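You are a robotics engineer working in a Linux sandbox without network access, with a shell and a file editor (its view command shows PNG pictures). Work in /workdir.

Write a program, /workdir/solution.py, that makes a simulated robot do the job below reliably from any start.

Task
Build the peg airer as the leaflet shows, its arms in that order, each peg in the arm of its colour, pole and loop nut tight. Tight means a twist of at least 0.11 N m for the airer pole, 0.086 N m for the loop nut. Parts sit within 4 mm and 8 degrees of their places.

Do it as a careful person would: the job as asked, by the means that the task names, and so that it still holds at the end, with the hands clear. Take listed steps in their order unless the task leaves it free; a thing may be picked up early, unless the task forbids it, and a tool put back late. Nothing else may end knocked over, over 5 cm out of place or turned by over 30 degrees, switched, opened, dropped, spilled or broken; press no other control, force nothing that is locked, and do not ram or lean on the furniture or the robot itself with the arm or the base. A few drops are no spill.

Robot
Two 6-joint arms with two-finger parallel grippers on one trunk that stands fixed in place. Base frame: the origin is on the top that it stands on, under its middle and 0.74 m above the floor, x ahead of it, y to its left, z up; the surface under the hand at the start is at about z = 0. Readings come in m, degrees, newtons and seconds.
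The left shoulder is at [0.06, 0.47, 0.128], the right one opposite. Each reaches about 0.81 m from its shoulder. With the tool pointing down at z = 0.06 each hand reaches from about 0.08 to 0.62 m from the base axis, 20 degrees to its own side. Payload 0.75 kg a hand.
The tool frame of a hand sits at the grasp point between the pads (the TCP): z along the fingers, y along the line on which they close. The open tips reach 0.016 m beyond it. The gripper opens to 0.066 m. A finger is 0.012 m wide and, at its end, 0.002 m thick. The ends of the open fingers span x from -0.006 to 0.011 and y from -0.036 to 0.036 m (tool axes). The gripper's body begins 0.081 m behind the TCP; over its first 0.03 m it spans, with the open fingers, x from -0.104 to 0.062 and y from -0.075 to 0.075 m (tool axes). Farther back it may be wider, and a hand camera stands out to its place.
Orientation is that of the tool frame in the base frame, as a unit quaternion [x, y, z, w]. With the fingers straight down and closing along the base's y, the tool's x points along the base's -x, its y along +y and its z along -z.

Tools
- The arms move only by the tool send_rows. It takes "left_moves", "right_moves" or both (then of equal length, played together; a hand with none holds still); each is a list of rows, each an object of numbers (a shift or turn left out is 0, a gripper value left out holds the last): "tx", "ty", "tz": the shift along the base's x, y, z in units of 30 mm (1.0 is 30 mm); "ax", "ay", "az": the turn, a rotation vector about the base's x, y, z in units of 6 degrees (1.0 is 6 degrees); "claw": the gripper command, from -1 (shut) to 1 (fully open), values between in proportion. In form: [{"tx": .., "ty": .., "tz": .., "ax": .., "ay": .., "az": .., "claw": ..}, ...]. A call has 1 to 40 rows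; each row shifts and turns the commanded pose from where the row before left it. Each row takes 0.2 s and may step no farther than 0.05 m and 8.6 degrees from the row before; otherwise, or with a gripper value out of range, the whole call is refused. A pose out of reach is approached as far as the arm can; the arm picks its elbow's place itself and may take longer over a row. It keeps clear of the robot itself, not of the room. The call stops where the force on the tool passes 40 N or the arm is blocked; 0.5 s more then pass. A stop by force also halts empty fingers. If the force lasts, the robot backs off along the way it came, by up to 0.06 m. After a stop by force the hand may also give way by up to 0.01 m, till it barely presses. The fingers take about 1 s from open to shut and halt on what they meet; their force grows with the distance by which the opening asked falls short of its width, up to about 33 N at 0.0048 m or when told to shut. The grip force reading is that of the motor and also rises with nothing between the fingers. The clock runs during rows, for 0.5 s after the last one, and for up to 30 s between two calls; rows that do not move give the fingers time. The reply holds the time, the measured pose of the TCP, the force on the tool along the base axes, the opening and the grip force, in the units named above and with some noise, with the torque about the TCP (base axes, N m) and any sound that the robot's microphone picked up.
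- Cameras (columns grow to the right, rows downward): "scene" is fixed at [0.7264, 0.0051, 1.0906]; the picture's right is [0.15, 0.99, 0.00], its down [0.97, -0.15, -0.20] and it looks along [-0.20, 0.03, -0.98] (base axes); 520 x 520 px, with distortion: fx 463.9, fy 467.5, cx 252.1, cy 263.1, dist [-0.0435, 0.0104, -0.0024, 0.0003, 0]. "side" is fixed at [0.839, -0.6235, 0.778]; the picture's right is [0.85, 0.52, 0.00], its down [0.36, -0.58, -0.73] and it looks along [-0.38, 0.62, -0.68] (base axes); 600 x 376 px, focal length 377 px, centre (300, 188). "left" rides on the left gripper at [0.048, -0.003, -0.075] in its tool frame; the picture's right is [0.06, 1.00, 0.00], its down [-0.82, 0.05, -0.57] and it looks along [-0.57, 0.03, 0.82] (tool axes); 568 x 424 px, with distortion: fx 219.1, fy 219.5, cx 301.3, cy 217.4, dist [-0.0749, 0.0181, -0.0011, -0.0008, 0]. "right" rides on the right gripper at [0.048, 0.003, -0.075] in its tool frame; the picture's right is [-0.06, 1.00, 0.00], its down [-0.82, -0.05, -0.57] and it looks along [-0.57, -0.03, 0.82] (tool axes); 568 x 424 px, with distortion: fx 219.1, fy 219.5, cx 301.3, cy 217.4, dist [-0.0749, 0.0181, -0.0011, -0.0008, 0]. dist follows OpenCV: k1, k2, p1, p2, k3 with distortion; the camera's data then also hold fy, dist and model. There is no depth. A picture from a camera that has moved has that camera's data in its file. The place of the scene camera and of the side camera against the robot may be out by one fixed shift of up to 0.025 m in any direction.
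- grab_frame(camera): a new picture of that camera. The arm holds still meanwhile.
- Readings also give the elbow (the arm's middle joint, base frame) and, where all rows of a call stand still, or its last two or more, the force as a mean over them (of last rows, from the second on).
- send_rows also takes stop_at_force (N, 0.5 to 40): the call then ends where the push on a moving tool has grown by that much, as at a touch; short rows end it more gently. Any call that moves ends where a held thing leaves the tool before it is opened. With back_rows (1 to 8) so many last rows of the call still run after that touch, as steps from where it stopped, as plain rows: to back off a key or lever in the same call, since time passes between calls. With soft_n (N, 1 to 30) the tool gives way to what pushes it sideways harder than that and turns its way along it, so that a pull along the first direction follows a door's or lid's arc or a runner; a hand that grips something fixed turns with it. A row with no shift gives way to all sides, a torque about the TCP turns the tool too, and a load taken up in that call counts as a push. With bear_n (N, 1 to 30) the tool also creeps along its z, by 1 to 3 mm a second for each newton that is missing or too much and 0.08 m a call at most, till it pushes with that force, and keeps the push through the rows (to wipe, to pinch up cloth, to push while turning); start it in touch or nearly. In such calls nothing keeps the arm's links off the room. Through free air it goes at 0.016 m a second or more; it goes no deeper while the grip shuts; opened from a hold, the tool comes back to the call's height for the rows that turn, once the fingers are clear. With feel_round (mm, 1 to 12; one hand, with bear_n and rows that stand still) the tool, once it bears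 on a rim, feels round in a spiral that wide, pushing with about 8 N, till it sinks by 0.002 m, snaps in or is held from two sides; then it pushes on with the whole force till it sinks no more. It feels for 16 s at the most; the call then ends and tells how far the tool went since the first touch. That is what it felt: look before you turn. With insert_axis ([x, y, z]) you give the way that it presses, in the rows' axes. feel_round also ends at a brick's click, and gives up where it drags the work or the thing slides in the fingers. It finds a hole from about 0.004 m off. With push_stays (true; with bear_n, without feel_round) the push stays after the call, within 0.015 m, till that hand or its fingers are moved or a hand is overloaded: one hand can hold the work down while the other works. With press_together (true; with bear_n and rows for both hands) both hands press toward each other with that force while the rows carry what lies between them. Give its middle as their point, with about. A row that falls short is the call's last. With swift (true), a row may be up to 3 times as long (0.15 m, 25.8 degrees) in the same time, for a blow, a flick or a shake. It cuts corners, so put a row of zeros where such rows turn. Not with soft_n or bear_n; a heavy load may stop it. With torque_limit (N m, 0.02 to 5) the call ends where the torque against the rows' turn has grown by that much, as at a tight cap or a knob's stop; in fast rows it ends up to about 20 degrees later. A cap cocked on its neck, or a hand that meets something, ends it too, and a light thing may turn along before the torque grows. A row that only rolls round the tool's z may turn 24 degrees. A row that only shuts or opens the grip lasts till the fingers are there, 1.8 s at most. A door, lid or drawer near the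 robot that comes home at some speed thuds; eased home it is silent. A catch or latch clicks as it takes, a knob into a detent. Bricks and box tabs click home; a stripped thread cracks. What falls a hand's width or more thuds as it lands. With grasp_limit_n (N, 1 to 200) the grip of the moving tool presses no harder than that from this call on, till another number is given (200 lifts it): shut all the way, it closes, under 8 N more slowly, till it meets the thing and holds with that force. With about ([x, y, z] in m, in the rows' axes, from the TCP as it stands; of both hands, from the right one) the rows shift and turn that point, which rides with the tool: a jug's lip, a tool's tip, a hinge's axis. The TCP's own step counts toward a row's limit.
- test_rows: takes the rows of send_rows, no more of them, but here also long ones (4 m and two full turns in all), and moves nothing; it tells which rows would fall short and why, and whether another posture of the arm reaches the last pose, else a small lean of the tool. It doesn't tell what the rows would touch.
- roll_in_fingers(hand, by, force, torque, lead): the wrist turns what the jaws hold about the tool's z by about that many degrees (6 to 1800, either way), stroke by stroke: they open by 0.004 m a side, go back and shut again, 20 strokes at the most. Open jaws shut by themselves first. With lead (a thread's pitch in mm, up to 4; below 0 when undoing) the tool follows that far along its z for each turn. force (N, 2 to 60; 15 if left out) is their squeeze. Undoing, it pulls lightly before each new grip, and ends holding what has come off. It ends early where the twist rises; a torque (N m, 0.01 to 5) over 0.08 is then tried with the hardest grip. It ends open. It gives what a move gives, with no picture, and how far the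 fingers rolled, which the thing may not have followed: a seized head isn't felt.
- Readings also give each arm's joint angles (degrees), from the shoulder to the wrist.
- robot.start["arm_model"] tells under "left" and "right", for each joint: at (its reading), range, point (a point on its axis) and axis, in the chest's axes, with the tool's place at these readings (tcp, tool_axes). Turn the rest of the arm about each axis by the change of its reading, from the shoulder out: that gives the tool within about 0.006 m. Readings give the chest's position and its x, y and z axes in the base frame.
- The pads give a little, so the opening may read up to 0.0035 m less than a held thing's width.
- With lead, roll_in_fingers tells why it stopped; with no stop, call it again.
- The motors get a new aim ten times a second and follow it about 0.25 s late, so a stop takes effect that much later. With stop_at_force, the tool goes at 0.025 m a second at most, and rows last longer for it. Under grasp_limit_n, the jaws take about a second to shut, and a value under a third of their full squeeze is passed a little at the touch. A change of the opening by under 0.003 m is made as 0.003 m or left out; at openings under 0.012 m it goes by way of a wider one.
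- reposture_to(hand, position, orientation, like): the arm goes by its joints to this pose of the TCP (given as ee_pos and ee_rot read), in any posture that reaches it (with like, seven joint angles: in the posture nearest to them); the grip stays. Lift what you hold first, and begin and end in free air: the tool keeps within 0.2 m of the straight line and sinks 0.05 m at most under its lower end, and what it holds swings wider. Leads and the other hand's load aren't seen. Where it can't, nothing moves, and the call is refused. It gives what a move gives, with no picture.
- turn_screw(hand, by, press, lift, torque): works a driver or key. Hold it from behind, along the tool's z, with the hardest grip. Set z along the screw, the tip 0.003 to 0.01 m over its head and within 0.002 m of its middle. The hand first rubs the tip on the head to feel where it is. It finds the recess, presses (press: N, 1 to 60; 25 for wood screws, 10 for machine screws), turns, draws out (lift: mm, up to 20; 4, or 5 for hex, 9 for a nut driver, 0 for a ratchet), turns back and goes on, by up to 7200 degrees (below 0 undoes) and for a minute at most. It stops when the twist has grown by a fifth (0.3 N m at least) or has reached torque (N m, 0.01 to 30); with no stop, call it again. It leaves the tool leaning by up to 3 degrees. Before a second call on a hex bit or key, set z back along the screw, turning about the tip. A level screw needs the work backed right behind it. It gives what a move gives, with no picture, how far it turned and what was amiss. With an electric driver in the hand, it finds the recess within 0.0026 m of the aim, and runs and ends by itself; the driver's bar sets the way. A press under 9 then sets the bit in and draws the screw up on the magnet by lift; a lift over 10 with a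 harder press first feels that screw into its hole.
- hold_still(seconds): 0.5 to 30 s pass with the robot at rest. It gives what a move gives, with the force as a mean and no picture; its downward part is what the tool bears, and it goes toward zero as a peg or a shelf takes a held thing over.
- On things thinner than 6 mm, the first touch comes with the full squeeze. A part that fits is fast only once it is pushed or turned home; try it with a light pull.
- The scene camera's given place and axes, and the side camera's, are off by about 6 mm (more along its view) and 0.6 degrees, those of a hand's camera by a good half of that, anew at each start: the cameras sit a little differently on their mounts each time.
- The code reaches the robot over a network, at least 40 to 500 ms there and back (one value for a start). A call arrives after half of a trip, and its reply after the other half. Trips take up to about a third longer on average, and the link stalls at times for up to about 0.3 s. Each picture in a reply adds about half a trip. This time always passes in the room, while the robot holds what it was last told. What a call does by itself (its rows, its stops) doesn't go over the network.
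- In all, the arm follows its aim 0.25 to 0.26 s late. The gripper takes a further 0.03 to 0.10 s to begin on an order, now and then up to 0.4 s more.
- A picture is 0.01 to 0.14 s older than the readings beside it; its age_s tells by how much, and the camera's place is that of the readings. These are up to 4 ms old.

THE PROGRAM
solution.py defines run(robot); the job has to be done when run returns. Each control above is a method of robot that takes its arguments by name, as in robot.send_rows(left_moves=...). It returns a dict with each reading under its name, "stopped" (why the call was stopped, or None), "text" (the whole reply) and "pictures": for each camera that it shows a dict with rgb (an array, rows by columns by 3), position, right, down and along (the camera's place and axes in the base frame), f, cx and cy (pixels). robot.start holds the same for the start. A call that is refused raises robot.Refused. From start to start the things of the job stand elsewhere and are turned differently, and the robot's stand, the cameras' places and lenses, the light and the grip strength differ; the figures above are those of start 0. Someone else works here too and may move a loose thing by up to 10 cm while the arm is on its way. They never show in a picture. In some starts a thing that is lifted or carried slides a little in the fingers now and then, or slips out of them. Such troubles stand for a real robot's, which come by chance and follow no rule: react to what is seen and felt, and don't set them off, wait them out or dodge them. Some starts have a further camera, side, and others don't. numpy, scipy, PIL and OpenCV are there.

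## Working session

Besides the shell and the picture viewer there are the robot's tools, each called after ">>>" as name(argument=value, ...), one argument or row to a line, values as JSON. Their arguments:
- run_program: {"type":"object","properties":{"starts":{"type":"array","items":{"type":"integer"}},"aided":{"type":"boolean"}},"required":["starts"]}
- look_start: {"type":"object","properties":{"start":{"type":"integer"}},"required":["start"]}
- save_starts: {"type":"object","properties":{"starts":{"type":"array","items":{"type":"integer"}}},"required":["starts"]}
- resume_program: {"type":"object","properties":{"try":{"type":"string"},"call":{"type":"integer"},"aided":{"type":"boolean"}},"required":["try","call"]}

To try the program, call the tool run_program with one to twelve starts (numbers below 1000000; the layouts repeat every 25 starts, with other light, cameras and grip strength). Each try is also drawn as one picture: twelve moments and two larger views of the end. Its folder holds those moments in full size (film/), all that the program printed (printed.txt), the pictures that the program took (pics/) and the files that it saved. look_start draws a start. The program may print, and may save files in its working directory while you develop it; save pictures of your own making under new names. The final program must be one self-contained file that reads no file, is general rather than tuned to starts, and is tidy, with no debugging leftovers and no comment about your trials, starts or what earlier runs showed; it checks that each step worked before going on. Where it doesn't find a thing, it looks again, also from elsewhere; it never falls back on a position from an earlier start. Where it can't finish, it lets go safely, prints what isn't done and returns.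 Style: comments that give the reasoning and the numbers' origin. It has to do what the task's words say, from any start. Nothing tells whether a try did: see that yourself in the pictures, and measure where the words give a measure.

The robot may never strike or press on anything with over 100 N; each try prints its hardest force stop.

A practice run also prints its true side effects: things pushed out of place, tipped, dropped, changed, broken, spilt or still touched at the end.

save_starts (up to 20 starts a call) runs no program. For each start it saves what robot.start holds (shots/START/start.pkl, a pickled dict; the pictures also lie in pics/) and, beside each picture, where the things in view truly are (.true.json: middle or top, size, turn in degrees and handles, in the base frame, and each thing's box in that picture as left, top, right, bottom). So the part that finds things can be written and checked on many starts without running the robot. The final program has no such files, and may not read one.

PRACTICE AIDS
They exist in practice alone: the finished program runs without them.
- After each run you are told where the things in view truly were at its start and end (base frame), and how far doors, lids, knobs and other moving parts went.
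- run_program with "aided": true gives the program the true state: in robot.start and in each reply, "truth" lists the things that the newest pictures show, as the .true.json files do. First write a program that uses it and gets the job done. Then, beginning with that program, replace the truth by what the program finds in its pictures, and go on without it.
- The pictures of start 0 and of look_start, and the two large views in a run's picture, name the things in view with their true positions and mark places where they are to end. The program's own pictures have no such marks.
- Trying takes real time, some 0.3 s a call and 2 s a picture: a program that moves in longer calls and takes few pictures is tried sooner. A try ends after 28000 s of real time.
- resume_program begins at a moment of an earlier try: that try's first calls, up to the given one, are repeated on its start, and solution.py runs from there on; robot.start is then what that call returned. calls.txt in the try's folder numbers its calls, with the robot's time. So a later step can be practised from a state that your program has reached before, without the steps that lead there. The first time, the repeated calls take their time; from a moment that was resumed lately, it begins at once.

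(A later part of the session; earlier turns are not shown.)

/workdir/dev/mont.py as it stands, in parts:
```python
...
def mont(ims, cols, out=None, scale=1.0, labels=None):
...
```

>>> run_program(
  starts=[0,25,50],
  aided=true,
)

```text
start 0: the program ran to its end; ended at 524 s after 307 calls; force stops 0; side effects: none; picture: runs/006_start0/film.png
truly, at the start (base frame, m): airer foot middle [0.453, -0.029, 0.016], turned 98.0 degrees; airer hub middle [0.498, 0.26, 0.023], turned 90.0 degrees; red airer arm middle [0.566, -0.303, 0.022], turned 106.0 degrees; red swivel peg middle [0.361, 0.416, 0.038], turned 125.0 degrees; yellow airer arm middle [0.436, -0.341, 0.022], turned 106.0 degrees; yellow swivel peg middle [0.47, 0.176, 0.038], turned -161.0 degrees; green airer arm middle [0.522, -0.316, 0.022], turned 106.0 degrees; green swivel peg middle [0.352, 0.276, 0.038], turned -100.0 degrees; blue airer arm middle [0.393, -0.353, 0.022], turned 106.0 degrees; blue swivel peg middle [0.374, 0.186, 0.038], turned 95.0 degrees; pink airer arm middle [0.479, -0.328, 0.022], turned 106.0 degrees; pink swivel peg middle [0.651, 0.227, 0.038], turned 109.0 degrees; clamp disc middle [0.58, 0.26, 0.01], turned 90.0 degrees; airer pole middle [0.495, 0.39, 0.08], turned 90.0 degrees; loop nut middle [0.58, 0.38, 0.029], turned 90.0 degrees; airer leaflet middle [0.175, 0.01, 0.133], turned 84.0 degrees
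truly, at the end (base frame, m): airer foot middle [0.453, -0.029, 0.016], turned 98.0 degrees; airer hub middle [0.498, 0.26, 0.023], turned 90.0 degrees; red airer arm middle [0.566, -0.303, 0.022], turned 106.0 degrees; red swivel peg middle [0.361, 0.416, 0.038], turned 125.0 degrees; yellow airer arm middle [0.436, -0.341, 0.022], turned 106.0 degrees; yellow swivel peg middle [0.47, 0.176, 0.038], turned -161.0 degrees; green airer arm middle [0.522, -0.316, 0.022], turned 106.0 degrees; green swivel peg middle [0.352, 0.276, 0.038], turned -100.0 degrees; blue airer arm middle [0.393, -0.353, 0.022], turned 106.0 degrees; blue swivel peg middle [0.374, 0.186, 0.038], turned 95.0 degrees; pink airer arm middle [0.479, -0.328, 0.022], turned 106.0 degrees; pink swivel peg middle [0.651, 0.227, 0.038], turned 109.0 degrees; clamp disc middle [0.58, 0.26, 0.01], turned 90.0 degrees; airer pole middle [0.495, 0.39, 0.08], turned 90.0 degrees; loop nut middle [0.58, 0.38, 0.029], turned 90.0 degrees; airer parts tray middle [0.51, 0.32, 0.037], turned 90.0 degrees
206 0.1221] err [ 0.6  0.5 -6.5] dq [ 0.15  0.69  0.01 -0.18 -0.19  0.13] tau [-0.54 -1.76 -1.69  0.24 -0.35  0.01] F [1.4, -3.1, 4.0] w 0.0659 g 0.1 q [ -52.1   31.    68.9   20.6   82.  -108.7] None {}
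left t 457.6 cmd [0.4651 0.1805 0.1212] err [-0.8  2.4 -7.2] dq [ 0.21  0.19  0.91 -0.   -0.59  0.12] tau [ 0.29  0.28  2.63 -0.27  1.81  0.01] F [-8.1, 6.7, -0.8] w 0.0659 g 0.1 q [-43.4  27.6  74.8  21.   76.6  78.6] None {}
left t 466.3 cmd [0.4588 0.1772 0.1607] err [ 0.7 -0.8 -4.5] dq [-0.11  0.48 -0.02  0.1  -0.26  0.05] tau [ 0.07 -2.22 -2.   -0.31 -0.37  0.  ] F [2.6, -1.5, 5.2] w 0.0659 g 0.0 q [-28.3  25.9  69.5 -20.5  82.7 -81.2] None {}
left t 472.8 cmd [0.3283 0.2918 0.1163] err [-0.9  1.  -1.9] dq [-0.    0.    0.35  0.1  -0.25  0.  ] tau [-0.21 -1.33 -1.57 -0.06 -0.04  0.  ] F [0.9, -1.4, 4.9] w 0.0659 g 0.1 q [-33.6  -2.8 115.6   0.1  67.3  -0. ] None {}
left t 478.2 cmd [0.3066 0.3062 0.0864] err [ 1.6  0.5 -1.3] dq [ 0.3   0.48 -0.26 -0.2   0.09  0.6 ] tau [-0.13 -1.51 -1.83 -0.09 -0.34 -0.04] F [-0.2, -0.5, 6.0] w 0.0659 g 0.1 q [-33.3 -20.3 145.1  -0.2  25.5   0.6] None {}
left t 487.1 cmd [0.3508 0.2885 0.1205] err [-0.1  1.1 -1.1] dq [ 0.34 -0.03  0.18 -0.64 -0.18  1.11] tau [-0.16 -1.32 -1.66 -0.05 -0.27  0.03] F [0.6, -0.8, 4.7] w 0.0659 g 0.1 q [-31.1 -13.3 129.6  -2.1  38.7 164.2] None {}
left t 493.3 cmd [0.3892 0.3495 0.1288] err [ 2.3  0.6 -1.1] dq [ 0.04  0.31 -0.27  0.3  -0.35  0.2 ] tau [ 0.25 -1.47 -1.24 -0.2   0.2   0.02] F [0.6, 0.8, 4.8] w 0.0659 g 0.0 q [ -8.7   3.6 107.6 -20.8  73.5 121. ] None {}
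left t 502.6 cmd [0.3079 0.2245 0.1153] err [ 0.2 -1.  -2.1] dq [ 0.01  0.5  -0.21 -0.26  0.06  0.12] tau [ 0.07 -1.48 -1.39  0.3   0.16 -0.01] F [0.7, -0.8, 5.0] w 0.0659 g 0.1 q [ -56.2    4.   110.2   21.4   70.6 -119.7] None {}
left t 511.5 cmd [0.3469 0.2803 0.1212] err [ 0.7 -0.8 -2.3] dq [ 0.04  0.21  0.19  0.07 -0.55 -0.08] tau [-0.49 -1.59 -1.87  0.19 -0.16  0.  ] F [0.5, -2.3, 5.3] w 0.0659 g 0.2 q [-45.2   0.  114.   22.5  66.5  70.2] None {}
left t 520.1 cmd [0.3421 0.2773 0.1508] err [ 1.   1.  -0.8] dq [ 0.09  0.35 -0.37  0.16  0.46  0.31] tau [ 0.11 -1.42 -2.02 -0.39 -0.24  0.01] F [2.6, -1.0, 5.2] w 0.0659 g 0.1 q [-22.4  -2.4 110.4 -21.5  72.5 -72.7] None {}
left t 523.3 cmd [0.33 0.4  0.27] err [  2.5  -1.4 -13.1] dq [ 0.03  1.66  0.91 -0.2  -0.37 -0.3 ] tau [-0.19  1.89  1.19 -0.21 -0.81 -0.03] F [2.2, -1.4, -6.5] w 0.0659 g 0.1 q [-14.5 -13.1  98.7  -0.2  96.6  -0.3] None {}

start 25: the program ran to its end; ended at 522 s after 307 calls; force stops 0; side effects: none; picture: runs/006_start25/film.png
truly, at the start (base frame, m): airer foot middle [0.453, -0.029, 0.016], turned 98.0 degrees; airer hub middle [0.498, 0.26, 0.023], turned 90.0 degrees; red airer arm middle [0.566, -0.303, 0.022], turned 106.0 degrees; red swivel peg middle [0.361, 0.416, 0.038], turned 125.0 degrees; yellow airer arm middle [0.436, -0.341, 0.022], turned 106.0 degrees; yellow swivel peg middle [0.47, 0.176, 0.038], turned -161.0 degrees; green airer arm middle [0.522, -0.316, 0.022], turned 106.0 degrees; green swivel peg middle [0.352, 0.276, 0.038], turned -100.0 degrees; blue airer arm middle [0.393, -0.353, 0.022], turned 106.0 degrees; blue swivel peg middle [0.374, 0.186, 0.038], turned 95.0 degrees; pink airer arm middle [0.479, -0.328, 0.022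], turned 106.0 degrees; pink swivel peg middle [0.651, 0.227, 0.038], turned 109.0 degrees; clamp disc middle [0.58, 0.26, 0.01], turned 90.0 degrees; airer pole middle [0.495, 0.39, 0.08], turned 90.0 degrees; loop nut middle [0.58, 0.38, 0.029], turned 90.0 degrees; airer leaflet middle [0.175, 0.01, 0.133], turned 84.0 degrees
truly, at the end (base frame, m): airer foot middle [0.453, -0.029, 0.016], turned 98.0 degrees; airer hub middle [0.498, 0.26, 0.023], turned 90.0 degrees; red airer arm middle [0.566, -0.303, 0.022], turned 106.0 degrees; red swivel peg middle [0.361, 0.416, 0.038], turned 125.0 degrees; yellow airer arm middle [0.436, -0.341, 0.022], turned 106.0 degrees; yellow swivel peg middle [0.47, 0.176, 0.038], turned -161.0 degrees; green airer arm middle [0.539, -0.341, 0.022], turned 102.0 degrees; green swivel peg middle [0.352, 0.276, 0.038], turned -100.0 degrees; blue airer arm middle [0.393, -0.353, 0.022], turned 106.0 degrees; blue swivel peg middle [0.374, 0.186, 0.038], turned 95.0 degrees; pink airer arm middle [0.479, -0.328, 0.022], turned 106.0 degrees; pink swivel peg middle [0.651, 0.227, 0.038], turned 109.0 degrees; clamp disc middle [0.58, 0.26, 0.01], turned 90.0 degrees; airer pole middle [0.495, 0.39, 0.08], turned 90.0 degrees; loop nut middle [0.58, 0.38, 0.029], turned 90.0 degrees; airer parts tray middle [0.51, 0.32, 0.037], turned 90.0 degrees
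206 0.1221] err [ 0.4  0.1 -4.5] dq [ 0.15  0.59 -0.09 -0.28  0.01  0.23] tau [-0.03 -1.94 -1.49  0.37 -0.11 -0.01] F [1.2, -1.5, 4.3] w 0.0659 g 0.0 q [ -52.1   30.9   68.8   20.5   82.2 -108.6] None {}
left t 456.0 cmd [0.4651 0.1805 0.1212] err [-0.3 -0.1 -6.2] dq [ 0.01  0.49  0.41 -0.   -0.39 -0.08] tau [-0.02 -0.13  1.53 -0.21  1.15 -0.01] F [-5.7, 4.2, 0.0] w 0.0659 g 0.1 q [-43.6  27.9  74.3  21.   76.8  78.4] None {}
left t 464.8 cmd [0.4588 0.1772 0.1607] err [-0.   0.5 -3.8] dq [ 0.09  0.38  0.08 -0.1   0.14  0.25] tau [-0.71 -1.8  -1.58 -0.55 -0.22  0.  ] F [1.3, -2.5, 4.3] w 0.0659 g 0.1 q [-28.1  25.8  69.6 -20.7  83.1 -81. ] None {}
left t 471.2 cmd [0.3283 0.2918 0.1163] err [ 0.6  1.1 -1.3] dq [ 0.2   0.1   0.15  0.1  -0.25  0.1 ] tau [-0.02 -1.5  -1.56 -0.02  0.02  0.  ] F [0.8, -0.6, 5.3] w 0.0659 g 0.1 q [-33.4  -2.7 115.4   0.1  67.3   0.1] None {}
left t 476.6 cmd [0.3066 0.3062 0.0864] err [ 0.5  1.6 -1. ] dq [ 0.8   0.08  0.14 -1.6  -0.11  2.3 ] tau [-0.38 -1.59 -2.01 -0.07 -0.38  0.03] F [-0.4, -1.2, 6.4] w 0.0659 g 0.1 q [-32.8 -20.7 145.5  -1.6  25.3   2.3] None {}
left t 485.2 cmd [0.3508 0.2885 0.1205] err [-0.6  1.1 -1.2] dq [ 0.24 -0.03  0.18 -0.44 -0.18  0.81] tau [-0.13 -1.78 -1.87  0.   -0.27  0.07] F [0.0, -0.2, 5.9] w 0.0659 g 0.0 q [-31.2 -13.3 129.6  -1.9  38.7 163.9] None {}
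left t 491.5 cmd [0.3892 0.3495 0.1288] err [ 0.   1.2 -0.5] dq [ 0.04  0.01  0.03  0.3  -0.05  0.2 ] tau [ 0.22 -1.23 -1.14 -0.26  0.18 -0.03] F [0.9, 0.5, 4.3] w 0.0659 g 0.0 q [ -8.7   3.3 107.9 -20.8  73.8 121. ] None {}
left t 500.7 cmd [0.3079 0.2245 0.1153] err [-0.6  0.5 -2. ] dq [ 0.01  0.1   0.29 -0.16 -0.34  0.12] tau [-0.45 -1.7  -1.62  0.03  0.08 -0.03] F [-0.5, -1.8, 5.6] w 0.0659 g 0.1 q [ -56.2    3.6  110.7   21.5   70.2 -119.7] None {}
left t 509.6 cmd [0.3469 0.2803 0.1212] err [-0.2  1.8 -1.5] dq [ 0.14 -0.09  0.39  0.07 -0.25  0.02] tau [-0.19 -0.92 -0.27  0.03  0.33 -0.01] F [-1.8, 0.5, 2.8] w 0.0659 g 0.0 q [-45.1  -0.3 114.2  22.5  66.8  70.3] None {}
left t 518.2 cmd [0.3421 0.2773 0.1508] err [ 1.4  0.7 -1.6] dq [ 0.09  0.35 -0.17  0.16  0.06  0.31] tau [-0.23 -1.16 -1.32 -0.51  0.06 -0.05] F [0.8, -1.2, 4.3] w 0.0659 g 0.0 q [-22.4  -2.4 110.6 -21.5  72.1 -72.7] None {}
left t 521.3 cmd [0.33 0.4  0.27] err [  3.1  -0.9 -13.4] dq [ 0.03  1.86  0.81 -0.1  -0.37 -0.2 ] tau [-0.08  1.67  1.29 -0.11 -0.56  0.01] F [1.3, -0.6, -6.1] w 0.0659 g 0.0 q [-14.5 -12.9  98.6  -0.1  96.6  -0.2] None {}

start 50: the program ran to its end; ended at 542 s after 307 calls; force stops 0; side effects: none; picture: runs/006_start50/film.png
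truly, at the start (base frame, m): airer foot middle [0.453, -0.029, 0.016], turned 98.0 degrees; airer hub middle [0.498, 0.26, 0.023], turned 90.0 degrees; red airer arm middle [0.566, -0.303, 0.022], turned 106.0 degrees; red swivel peg middle [0.361, 0.416, 0.038], turned 125.0 degrees; yellow airer arm middle [0.436, -0.341, 0.022], turned 106.0 degrees; yellow swivel peg middle [0.47, 0.176, 0.038], turned -161.0 degrees; green airer arm middle [0.522, -0.316, 0.022], turned 106.0 degrees; green swivel peg middle [0.352, 0.276, 0.038], turned -100.0 degrees; blue airer arm middle [0.393, -0.353, 0.022], turned 106.0 degrees; blue swivel peg middle [0.374, 0.186, 0.038], turned 95.0 degrees; pink airer arm middle [0.479, -0.328, 0.022], turned 106.0 degrees; pink swivel peg middle [0.651, 0.227, 0.038], turned 109.0 degrees; clamp disc middle [0.58, 0.26, 0.01], turned 90.0 degrees; airer pole middle [0.495, 0.39, 0.08], turned 90.0 degrees; loop nut middle [0.58, 0.38, 0.029], turned 90.0 degrees; airer leaflet middle [0.175, 0.01, 0.133], turned 84.0 degrees
truly, at the end (base frame, m): airer foot middle [0.453, -0.029, 0.016], turned 98.0 degrees; airer hub middle [0.498, 0.26, 0.023], turned 90.0 degrees; red airer arm middle [0.566, -0.303, 0.022], turned 106.0 degrees; red swivel peg middle [0.361, 0.416, 0.038], turned 125.0 degrees; yellow airer arm middle [0.436, -0.341, 0.022], turned 106.0 degrees; yellow swivel peg middle [0.47, 0.176, 0.038], turned -161.0 degrees; green airer arm middle [0.522, -0.316, 0.022], turned 106.0 degrees; green swivel peg middle [0.352, 0.276, 0.038], turned -100.0 degrees; blue airer arm middle [0.393, -0.353, 0.022], turned 106.0 degrees; blue swivel peg middle [0.374, 0.186, 0.038], turned 95.0 degrees; pink airer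 arm middle [0.479, -0.328, 0.022], turned 106.0 degrees; pink swivel peg middle [0.651, 0.227, 0.038], turned 109.0 degrees; clamp disc middle [0.58, 0.26, 0.01], turned 90.0 degrees; airer pole middle [0.495, 0.39, 0.08], turned 90.0 degrees; loop nut middle [0.58, 0.38, 0.029], turned 90.0 degrees; airer parts tray middle [0.51, 0.32, 0.037], turned 90.0 degrees
.1206 0.1221] err [ 1.   1.8 -4.3] dq [ 0.25  0.39  0.21 -0.18 -0.19  0.23] tau [-0.28 -2.13 -1.75  0.22 -0.22  0.04] F [1.4, -2.3, 4.8] w 0.0659 g 0.0 q [ -52.    30.7   69.1   20.6   82.  -108.6] None {}
left t 473.3 cmd [0.4651 0.1805 0.1212] err [ 0.4  0.7 -3.4] dq [ 0.11  0.29  0.11 -0.   -0.09  0.12] tau [-0.72 -1.89 -1.39  0.15 -0.06  0.07] F [0.1, -1.9, 4.3] w 0.0659 g 0.1 q [-43.5  27.7  74.   21.   77.1  78.6] None {}
left t 482.2 cmd [0.4588 0.1772 0.1607] err [-0.6  1.1 -4.1] dq [ 0.09  0.18  0.58  0.1  -0.26  0.35] tau [-0.38 -1.87 -1.16 -0.37  0.19 -0.04] F [0.0, -0.8, 4.4] w 0.0659 g 0.1 q [-28.1  25.6  70.1 -20.5  82.7 -80.9] None {}
left t 488.9 cmd [0.3283 0.2918 0.1163] err [-0.9  1.5 -2.1] dq [-0.    0.    0.45  0.1  -0.15  0.  ] tau [ 0.   -0.81 -0.54 -0.01  0.26 -0.02] F [-0.4, 0.2, 3.1] w 0.0659 g 0.1 q [-33.6  -2.8 115.7   0.1  67.4  -0. ] None {}
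left t 494.6 cmd [0.3066 0.3062 0.0864] err [-0.8  1.3 -0.4] dq [ 0.4  -0.12  0.14 -0.6   0.29  1.1 ] tau [-0.58 -1.25 -1.42 -0.08 -0.32  0.07] F [-1.2, -1.4, 4.6] w 0.0659 g 0.0 q [-33.2 -20.9 145.5  -0.6  25.7   1.1] None {}
left t 503.6 cmd [0.3508 0.2885 0.1205] err [-0.9  0.1 -1.7] dq [ 0.24 -0.03  0.38 -0.64 -0.38  0.81] tau [-0.37 -1.61 -2.21 -0.18 -0.6   0.01] F [1.0, -1.8, 5.1] w 0.0659 g 0.1 q [-31.2 -13.3 129.8  -2.1  38.5 163.9] None {}
left t 510.1 cmd [0.3892 0.3495 0.1288] err [ 1.5  1.4 -1.3] dq [ 0.14  0.21 -0.07  0.2  -0.25  0.2 ] tau [ 0.16 -1.42 -1.35 -0.27  0.15 -0.05] F [1.1, 0.2, 4.9] w 0.0659 g 0.1 q [ -8.6   3.5 107.8 -20.9  73.6 121. ] None {}
left t 519.7 cmd [0.3079 0.2245 0.1153] err [ 0.2  0.5 -1.4] dq [ 0.11  0.2  -0.01 -0.26  0.06  0.12] tau [-0.09 -1.07 -0.39  0.13  0.5  -0.03] F [-1.4, 0.7, 3.6] w 0.0659 g 0.0 q [ -56.1    3.7  110.4   21.4   70.6 -119.7] None {}
left t 528.8 cmd [0.3469 0.2803 0.1212] err [ 0.2  1.  -0.3] dq [ 0.24 -0.09  0.09 -0.13 -0.05  0.32] tau [-0.39 -1.85 -2.11  0.2  -0.13 -0.02] F [0.7, -2.2, 6.2] w 0.0659 g 0.0 q [-45.   -0.3 113.9  22.3  67.   70.6] None {}
left t 538.0 cmd [0.3421 0.2773 0.1508] err [-0.4  1.1 -2.4] dq [-0.01  0.15  0.33  0.16 -0.24  0.21] tau [ 0.07 -1.77 -1.64 -0.42  0.2  -0.03] F [0.6, 0.1, 6.1] w 0.0659 g 0.0 q [-22.5  -2.6 111.1 -21.5  71.8 -72.8] None {}
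left t 541.2 cmd [0.33 0.4  0.27] err [  4.   -1.6 -12.9] dq [ 0.13  1.96  0.61 -0.3  -0.37 -0.2 ] tau [-0.12  1.9   1.55 -0.12 -0.57  0.01] F [1.2, -0.7, -7.0] w 0.0659 g 0.0 q [-14.4 -12.8  98.4  -0.3  96.6  -0.2] None {}
```

```bash
ls /workdir/runs
```

```text
003_start0
004_start0
005_start0
006_start0
006_start25
006_start50
```

```bash
cd /workdir; ls -la --time-style=full-iso runs/006_start*/printed.txt runs/006_start*/pics/000_left.png; python3 - <<'E'
import sys; sys.path.insert(0,'dev')
from base0 import *; from mont import *
for s in (0,25,50):
    G=pickle.load(open(f'runs/006_start{s}/log.pkl','rb'))
    P=[g for g in G if g['pictures'] and 'left' in g['pictures']]
    print(s,len(P),np.mean([cv2.Laplacian(g['pictures']['left']['rgb'],cv2.CV_32F).std() for g in P]))
    mont([g['pictures']['left']['rgb'][30:330,150:450,::-1] for g in P],7,f'v/l{s}.png',1,list(range(len(P))))
E
```

```text
-rw-r--r-- 1 agent agent 347560 1970-01-01 00:00:00.000000000 +0000 runs/006_start0/pics/000_left.png
-rw-r--r-- 1 agent agent  19425 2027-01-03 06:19:40.710689725 +0000 runs/006_start0/printed.txt
-rw-r--r-- 1 agent agent 326334 1970-01-01 00:00:00.000000000 +0000 runs/006_start25/pics/000_left.png
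-rw-r--r-- 1 agent agent  19414 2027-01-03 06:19:31.350690145 +0000 runs/006_start25/printed.txt
-rw-r--r-- 1 agent agent 391681 1970-01-01 00:00:00.000000000 +0000 runs/006_start50/pics/000_left.png
-rw-r--r-- 1 agent agent  19421 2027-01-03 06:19:41.222689702 +0000 runs/006_start50/printed.txt
0 42 8.577081
25 42 7.103825
50 42 18.952045
```

View /workdir/v/l25.png

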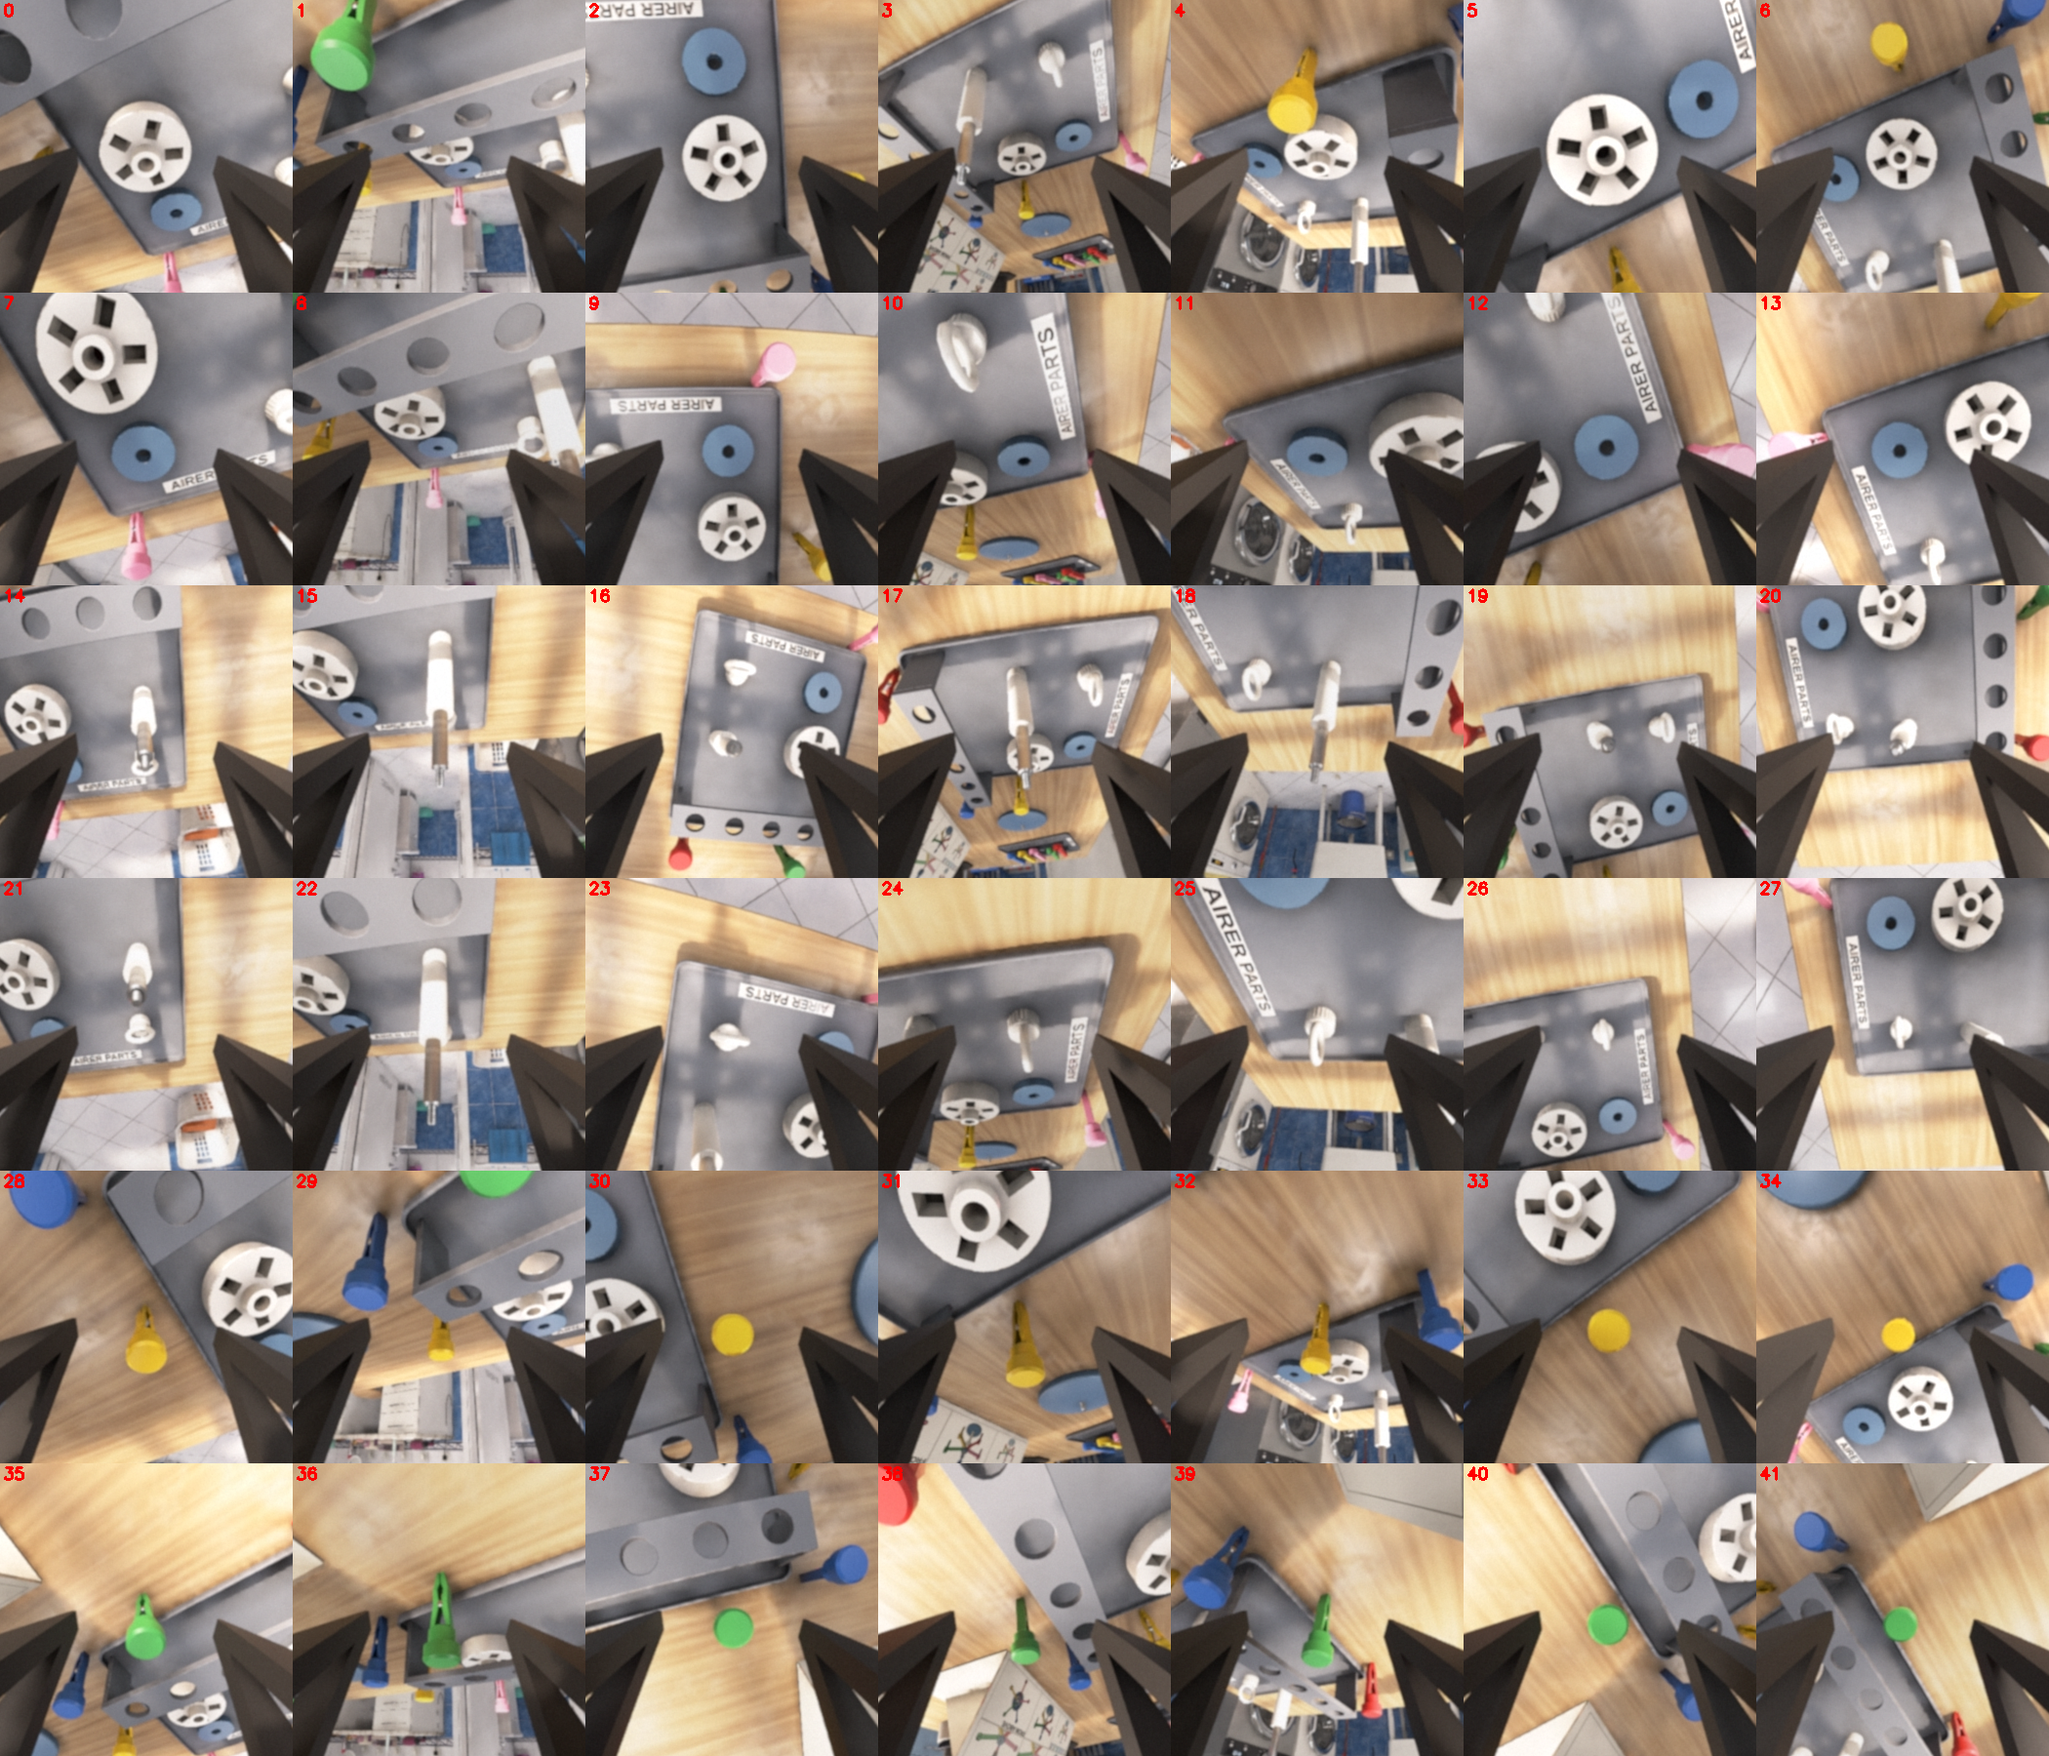

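```bash
cd /workdir; python3 - <<'E'
import sys; sys.path.insert(0,'dev')
from base0 import *; from mont import *
G=pickle.load(open(f'runs/006_start50/log.pkl','rb'))
P=[g['pictures']['left']['rgb'][:,:,::-1] for g in G if g['pictures'] and 'left' in g['pictures']]
def c(i,x,y,r=80): 
    return cv2.resize(cv2.getRectSubPix(np.ascontiguousarray(P[i]),(2*r,2*r),(x+150-.5,y+30-.5)),(480,480),interpolation=cv2.INTER_CUBIC)[::-1,::-1].copy()
Q=[g['pictures']['right']['rgb'][:,:,::-1] for g in G if g['pictures'] and 'right' in g['pictures']]
P+=Q[-2:]
mont([c(0,150,150,60),c(31,100,40,90),c(11,150,170,45),c(22,145,160,100),c(17,150,150,70),c(10,85,60,50),c(25,150,160,45),c(18,88,95,35),c(36,150,160,60),c(29,75,95,60),c(32,150,170,50),c(42,150,150,90)],4,'v/a.png')
mont(Q[:20],5,'v/b.png',0.7,list(range(20)))
E
```

```text
(no output)
```

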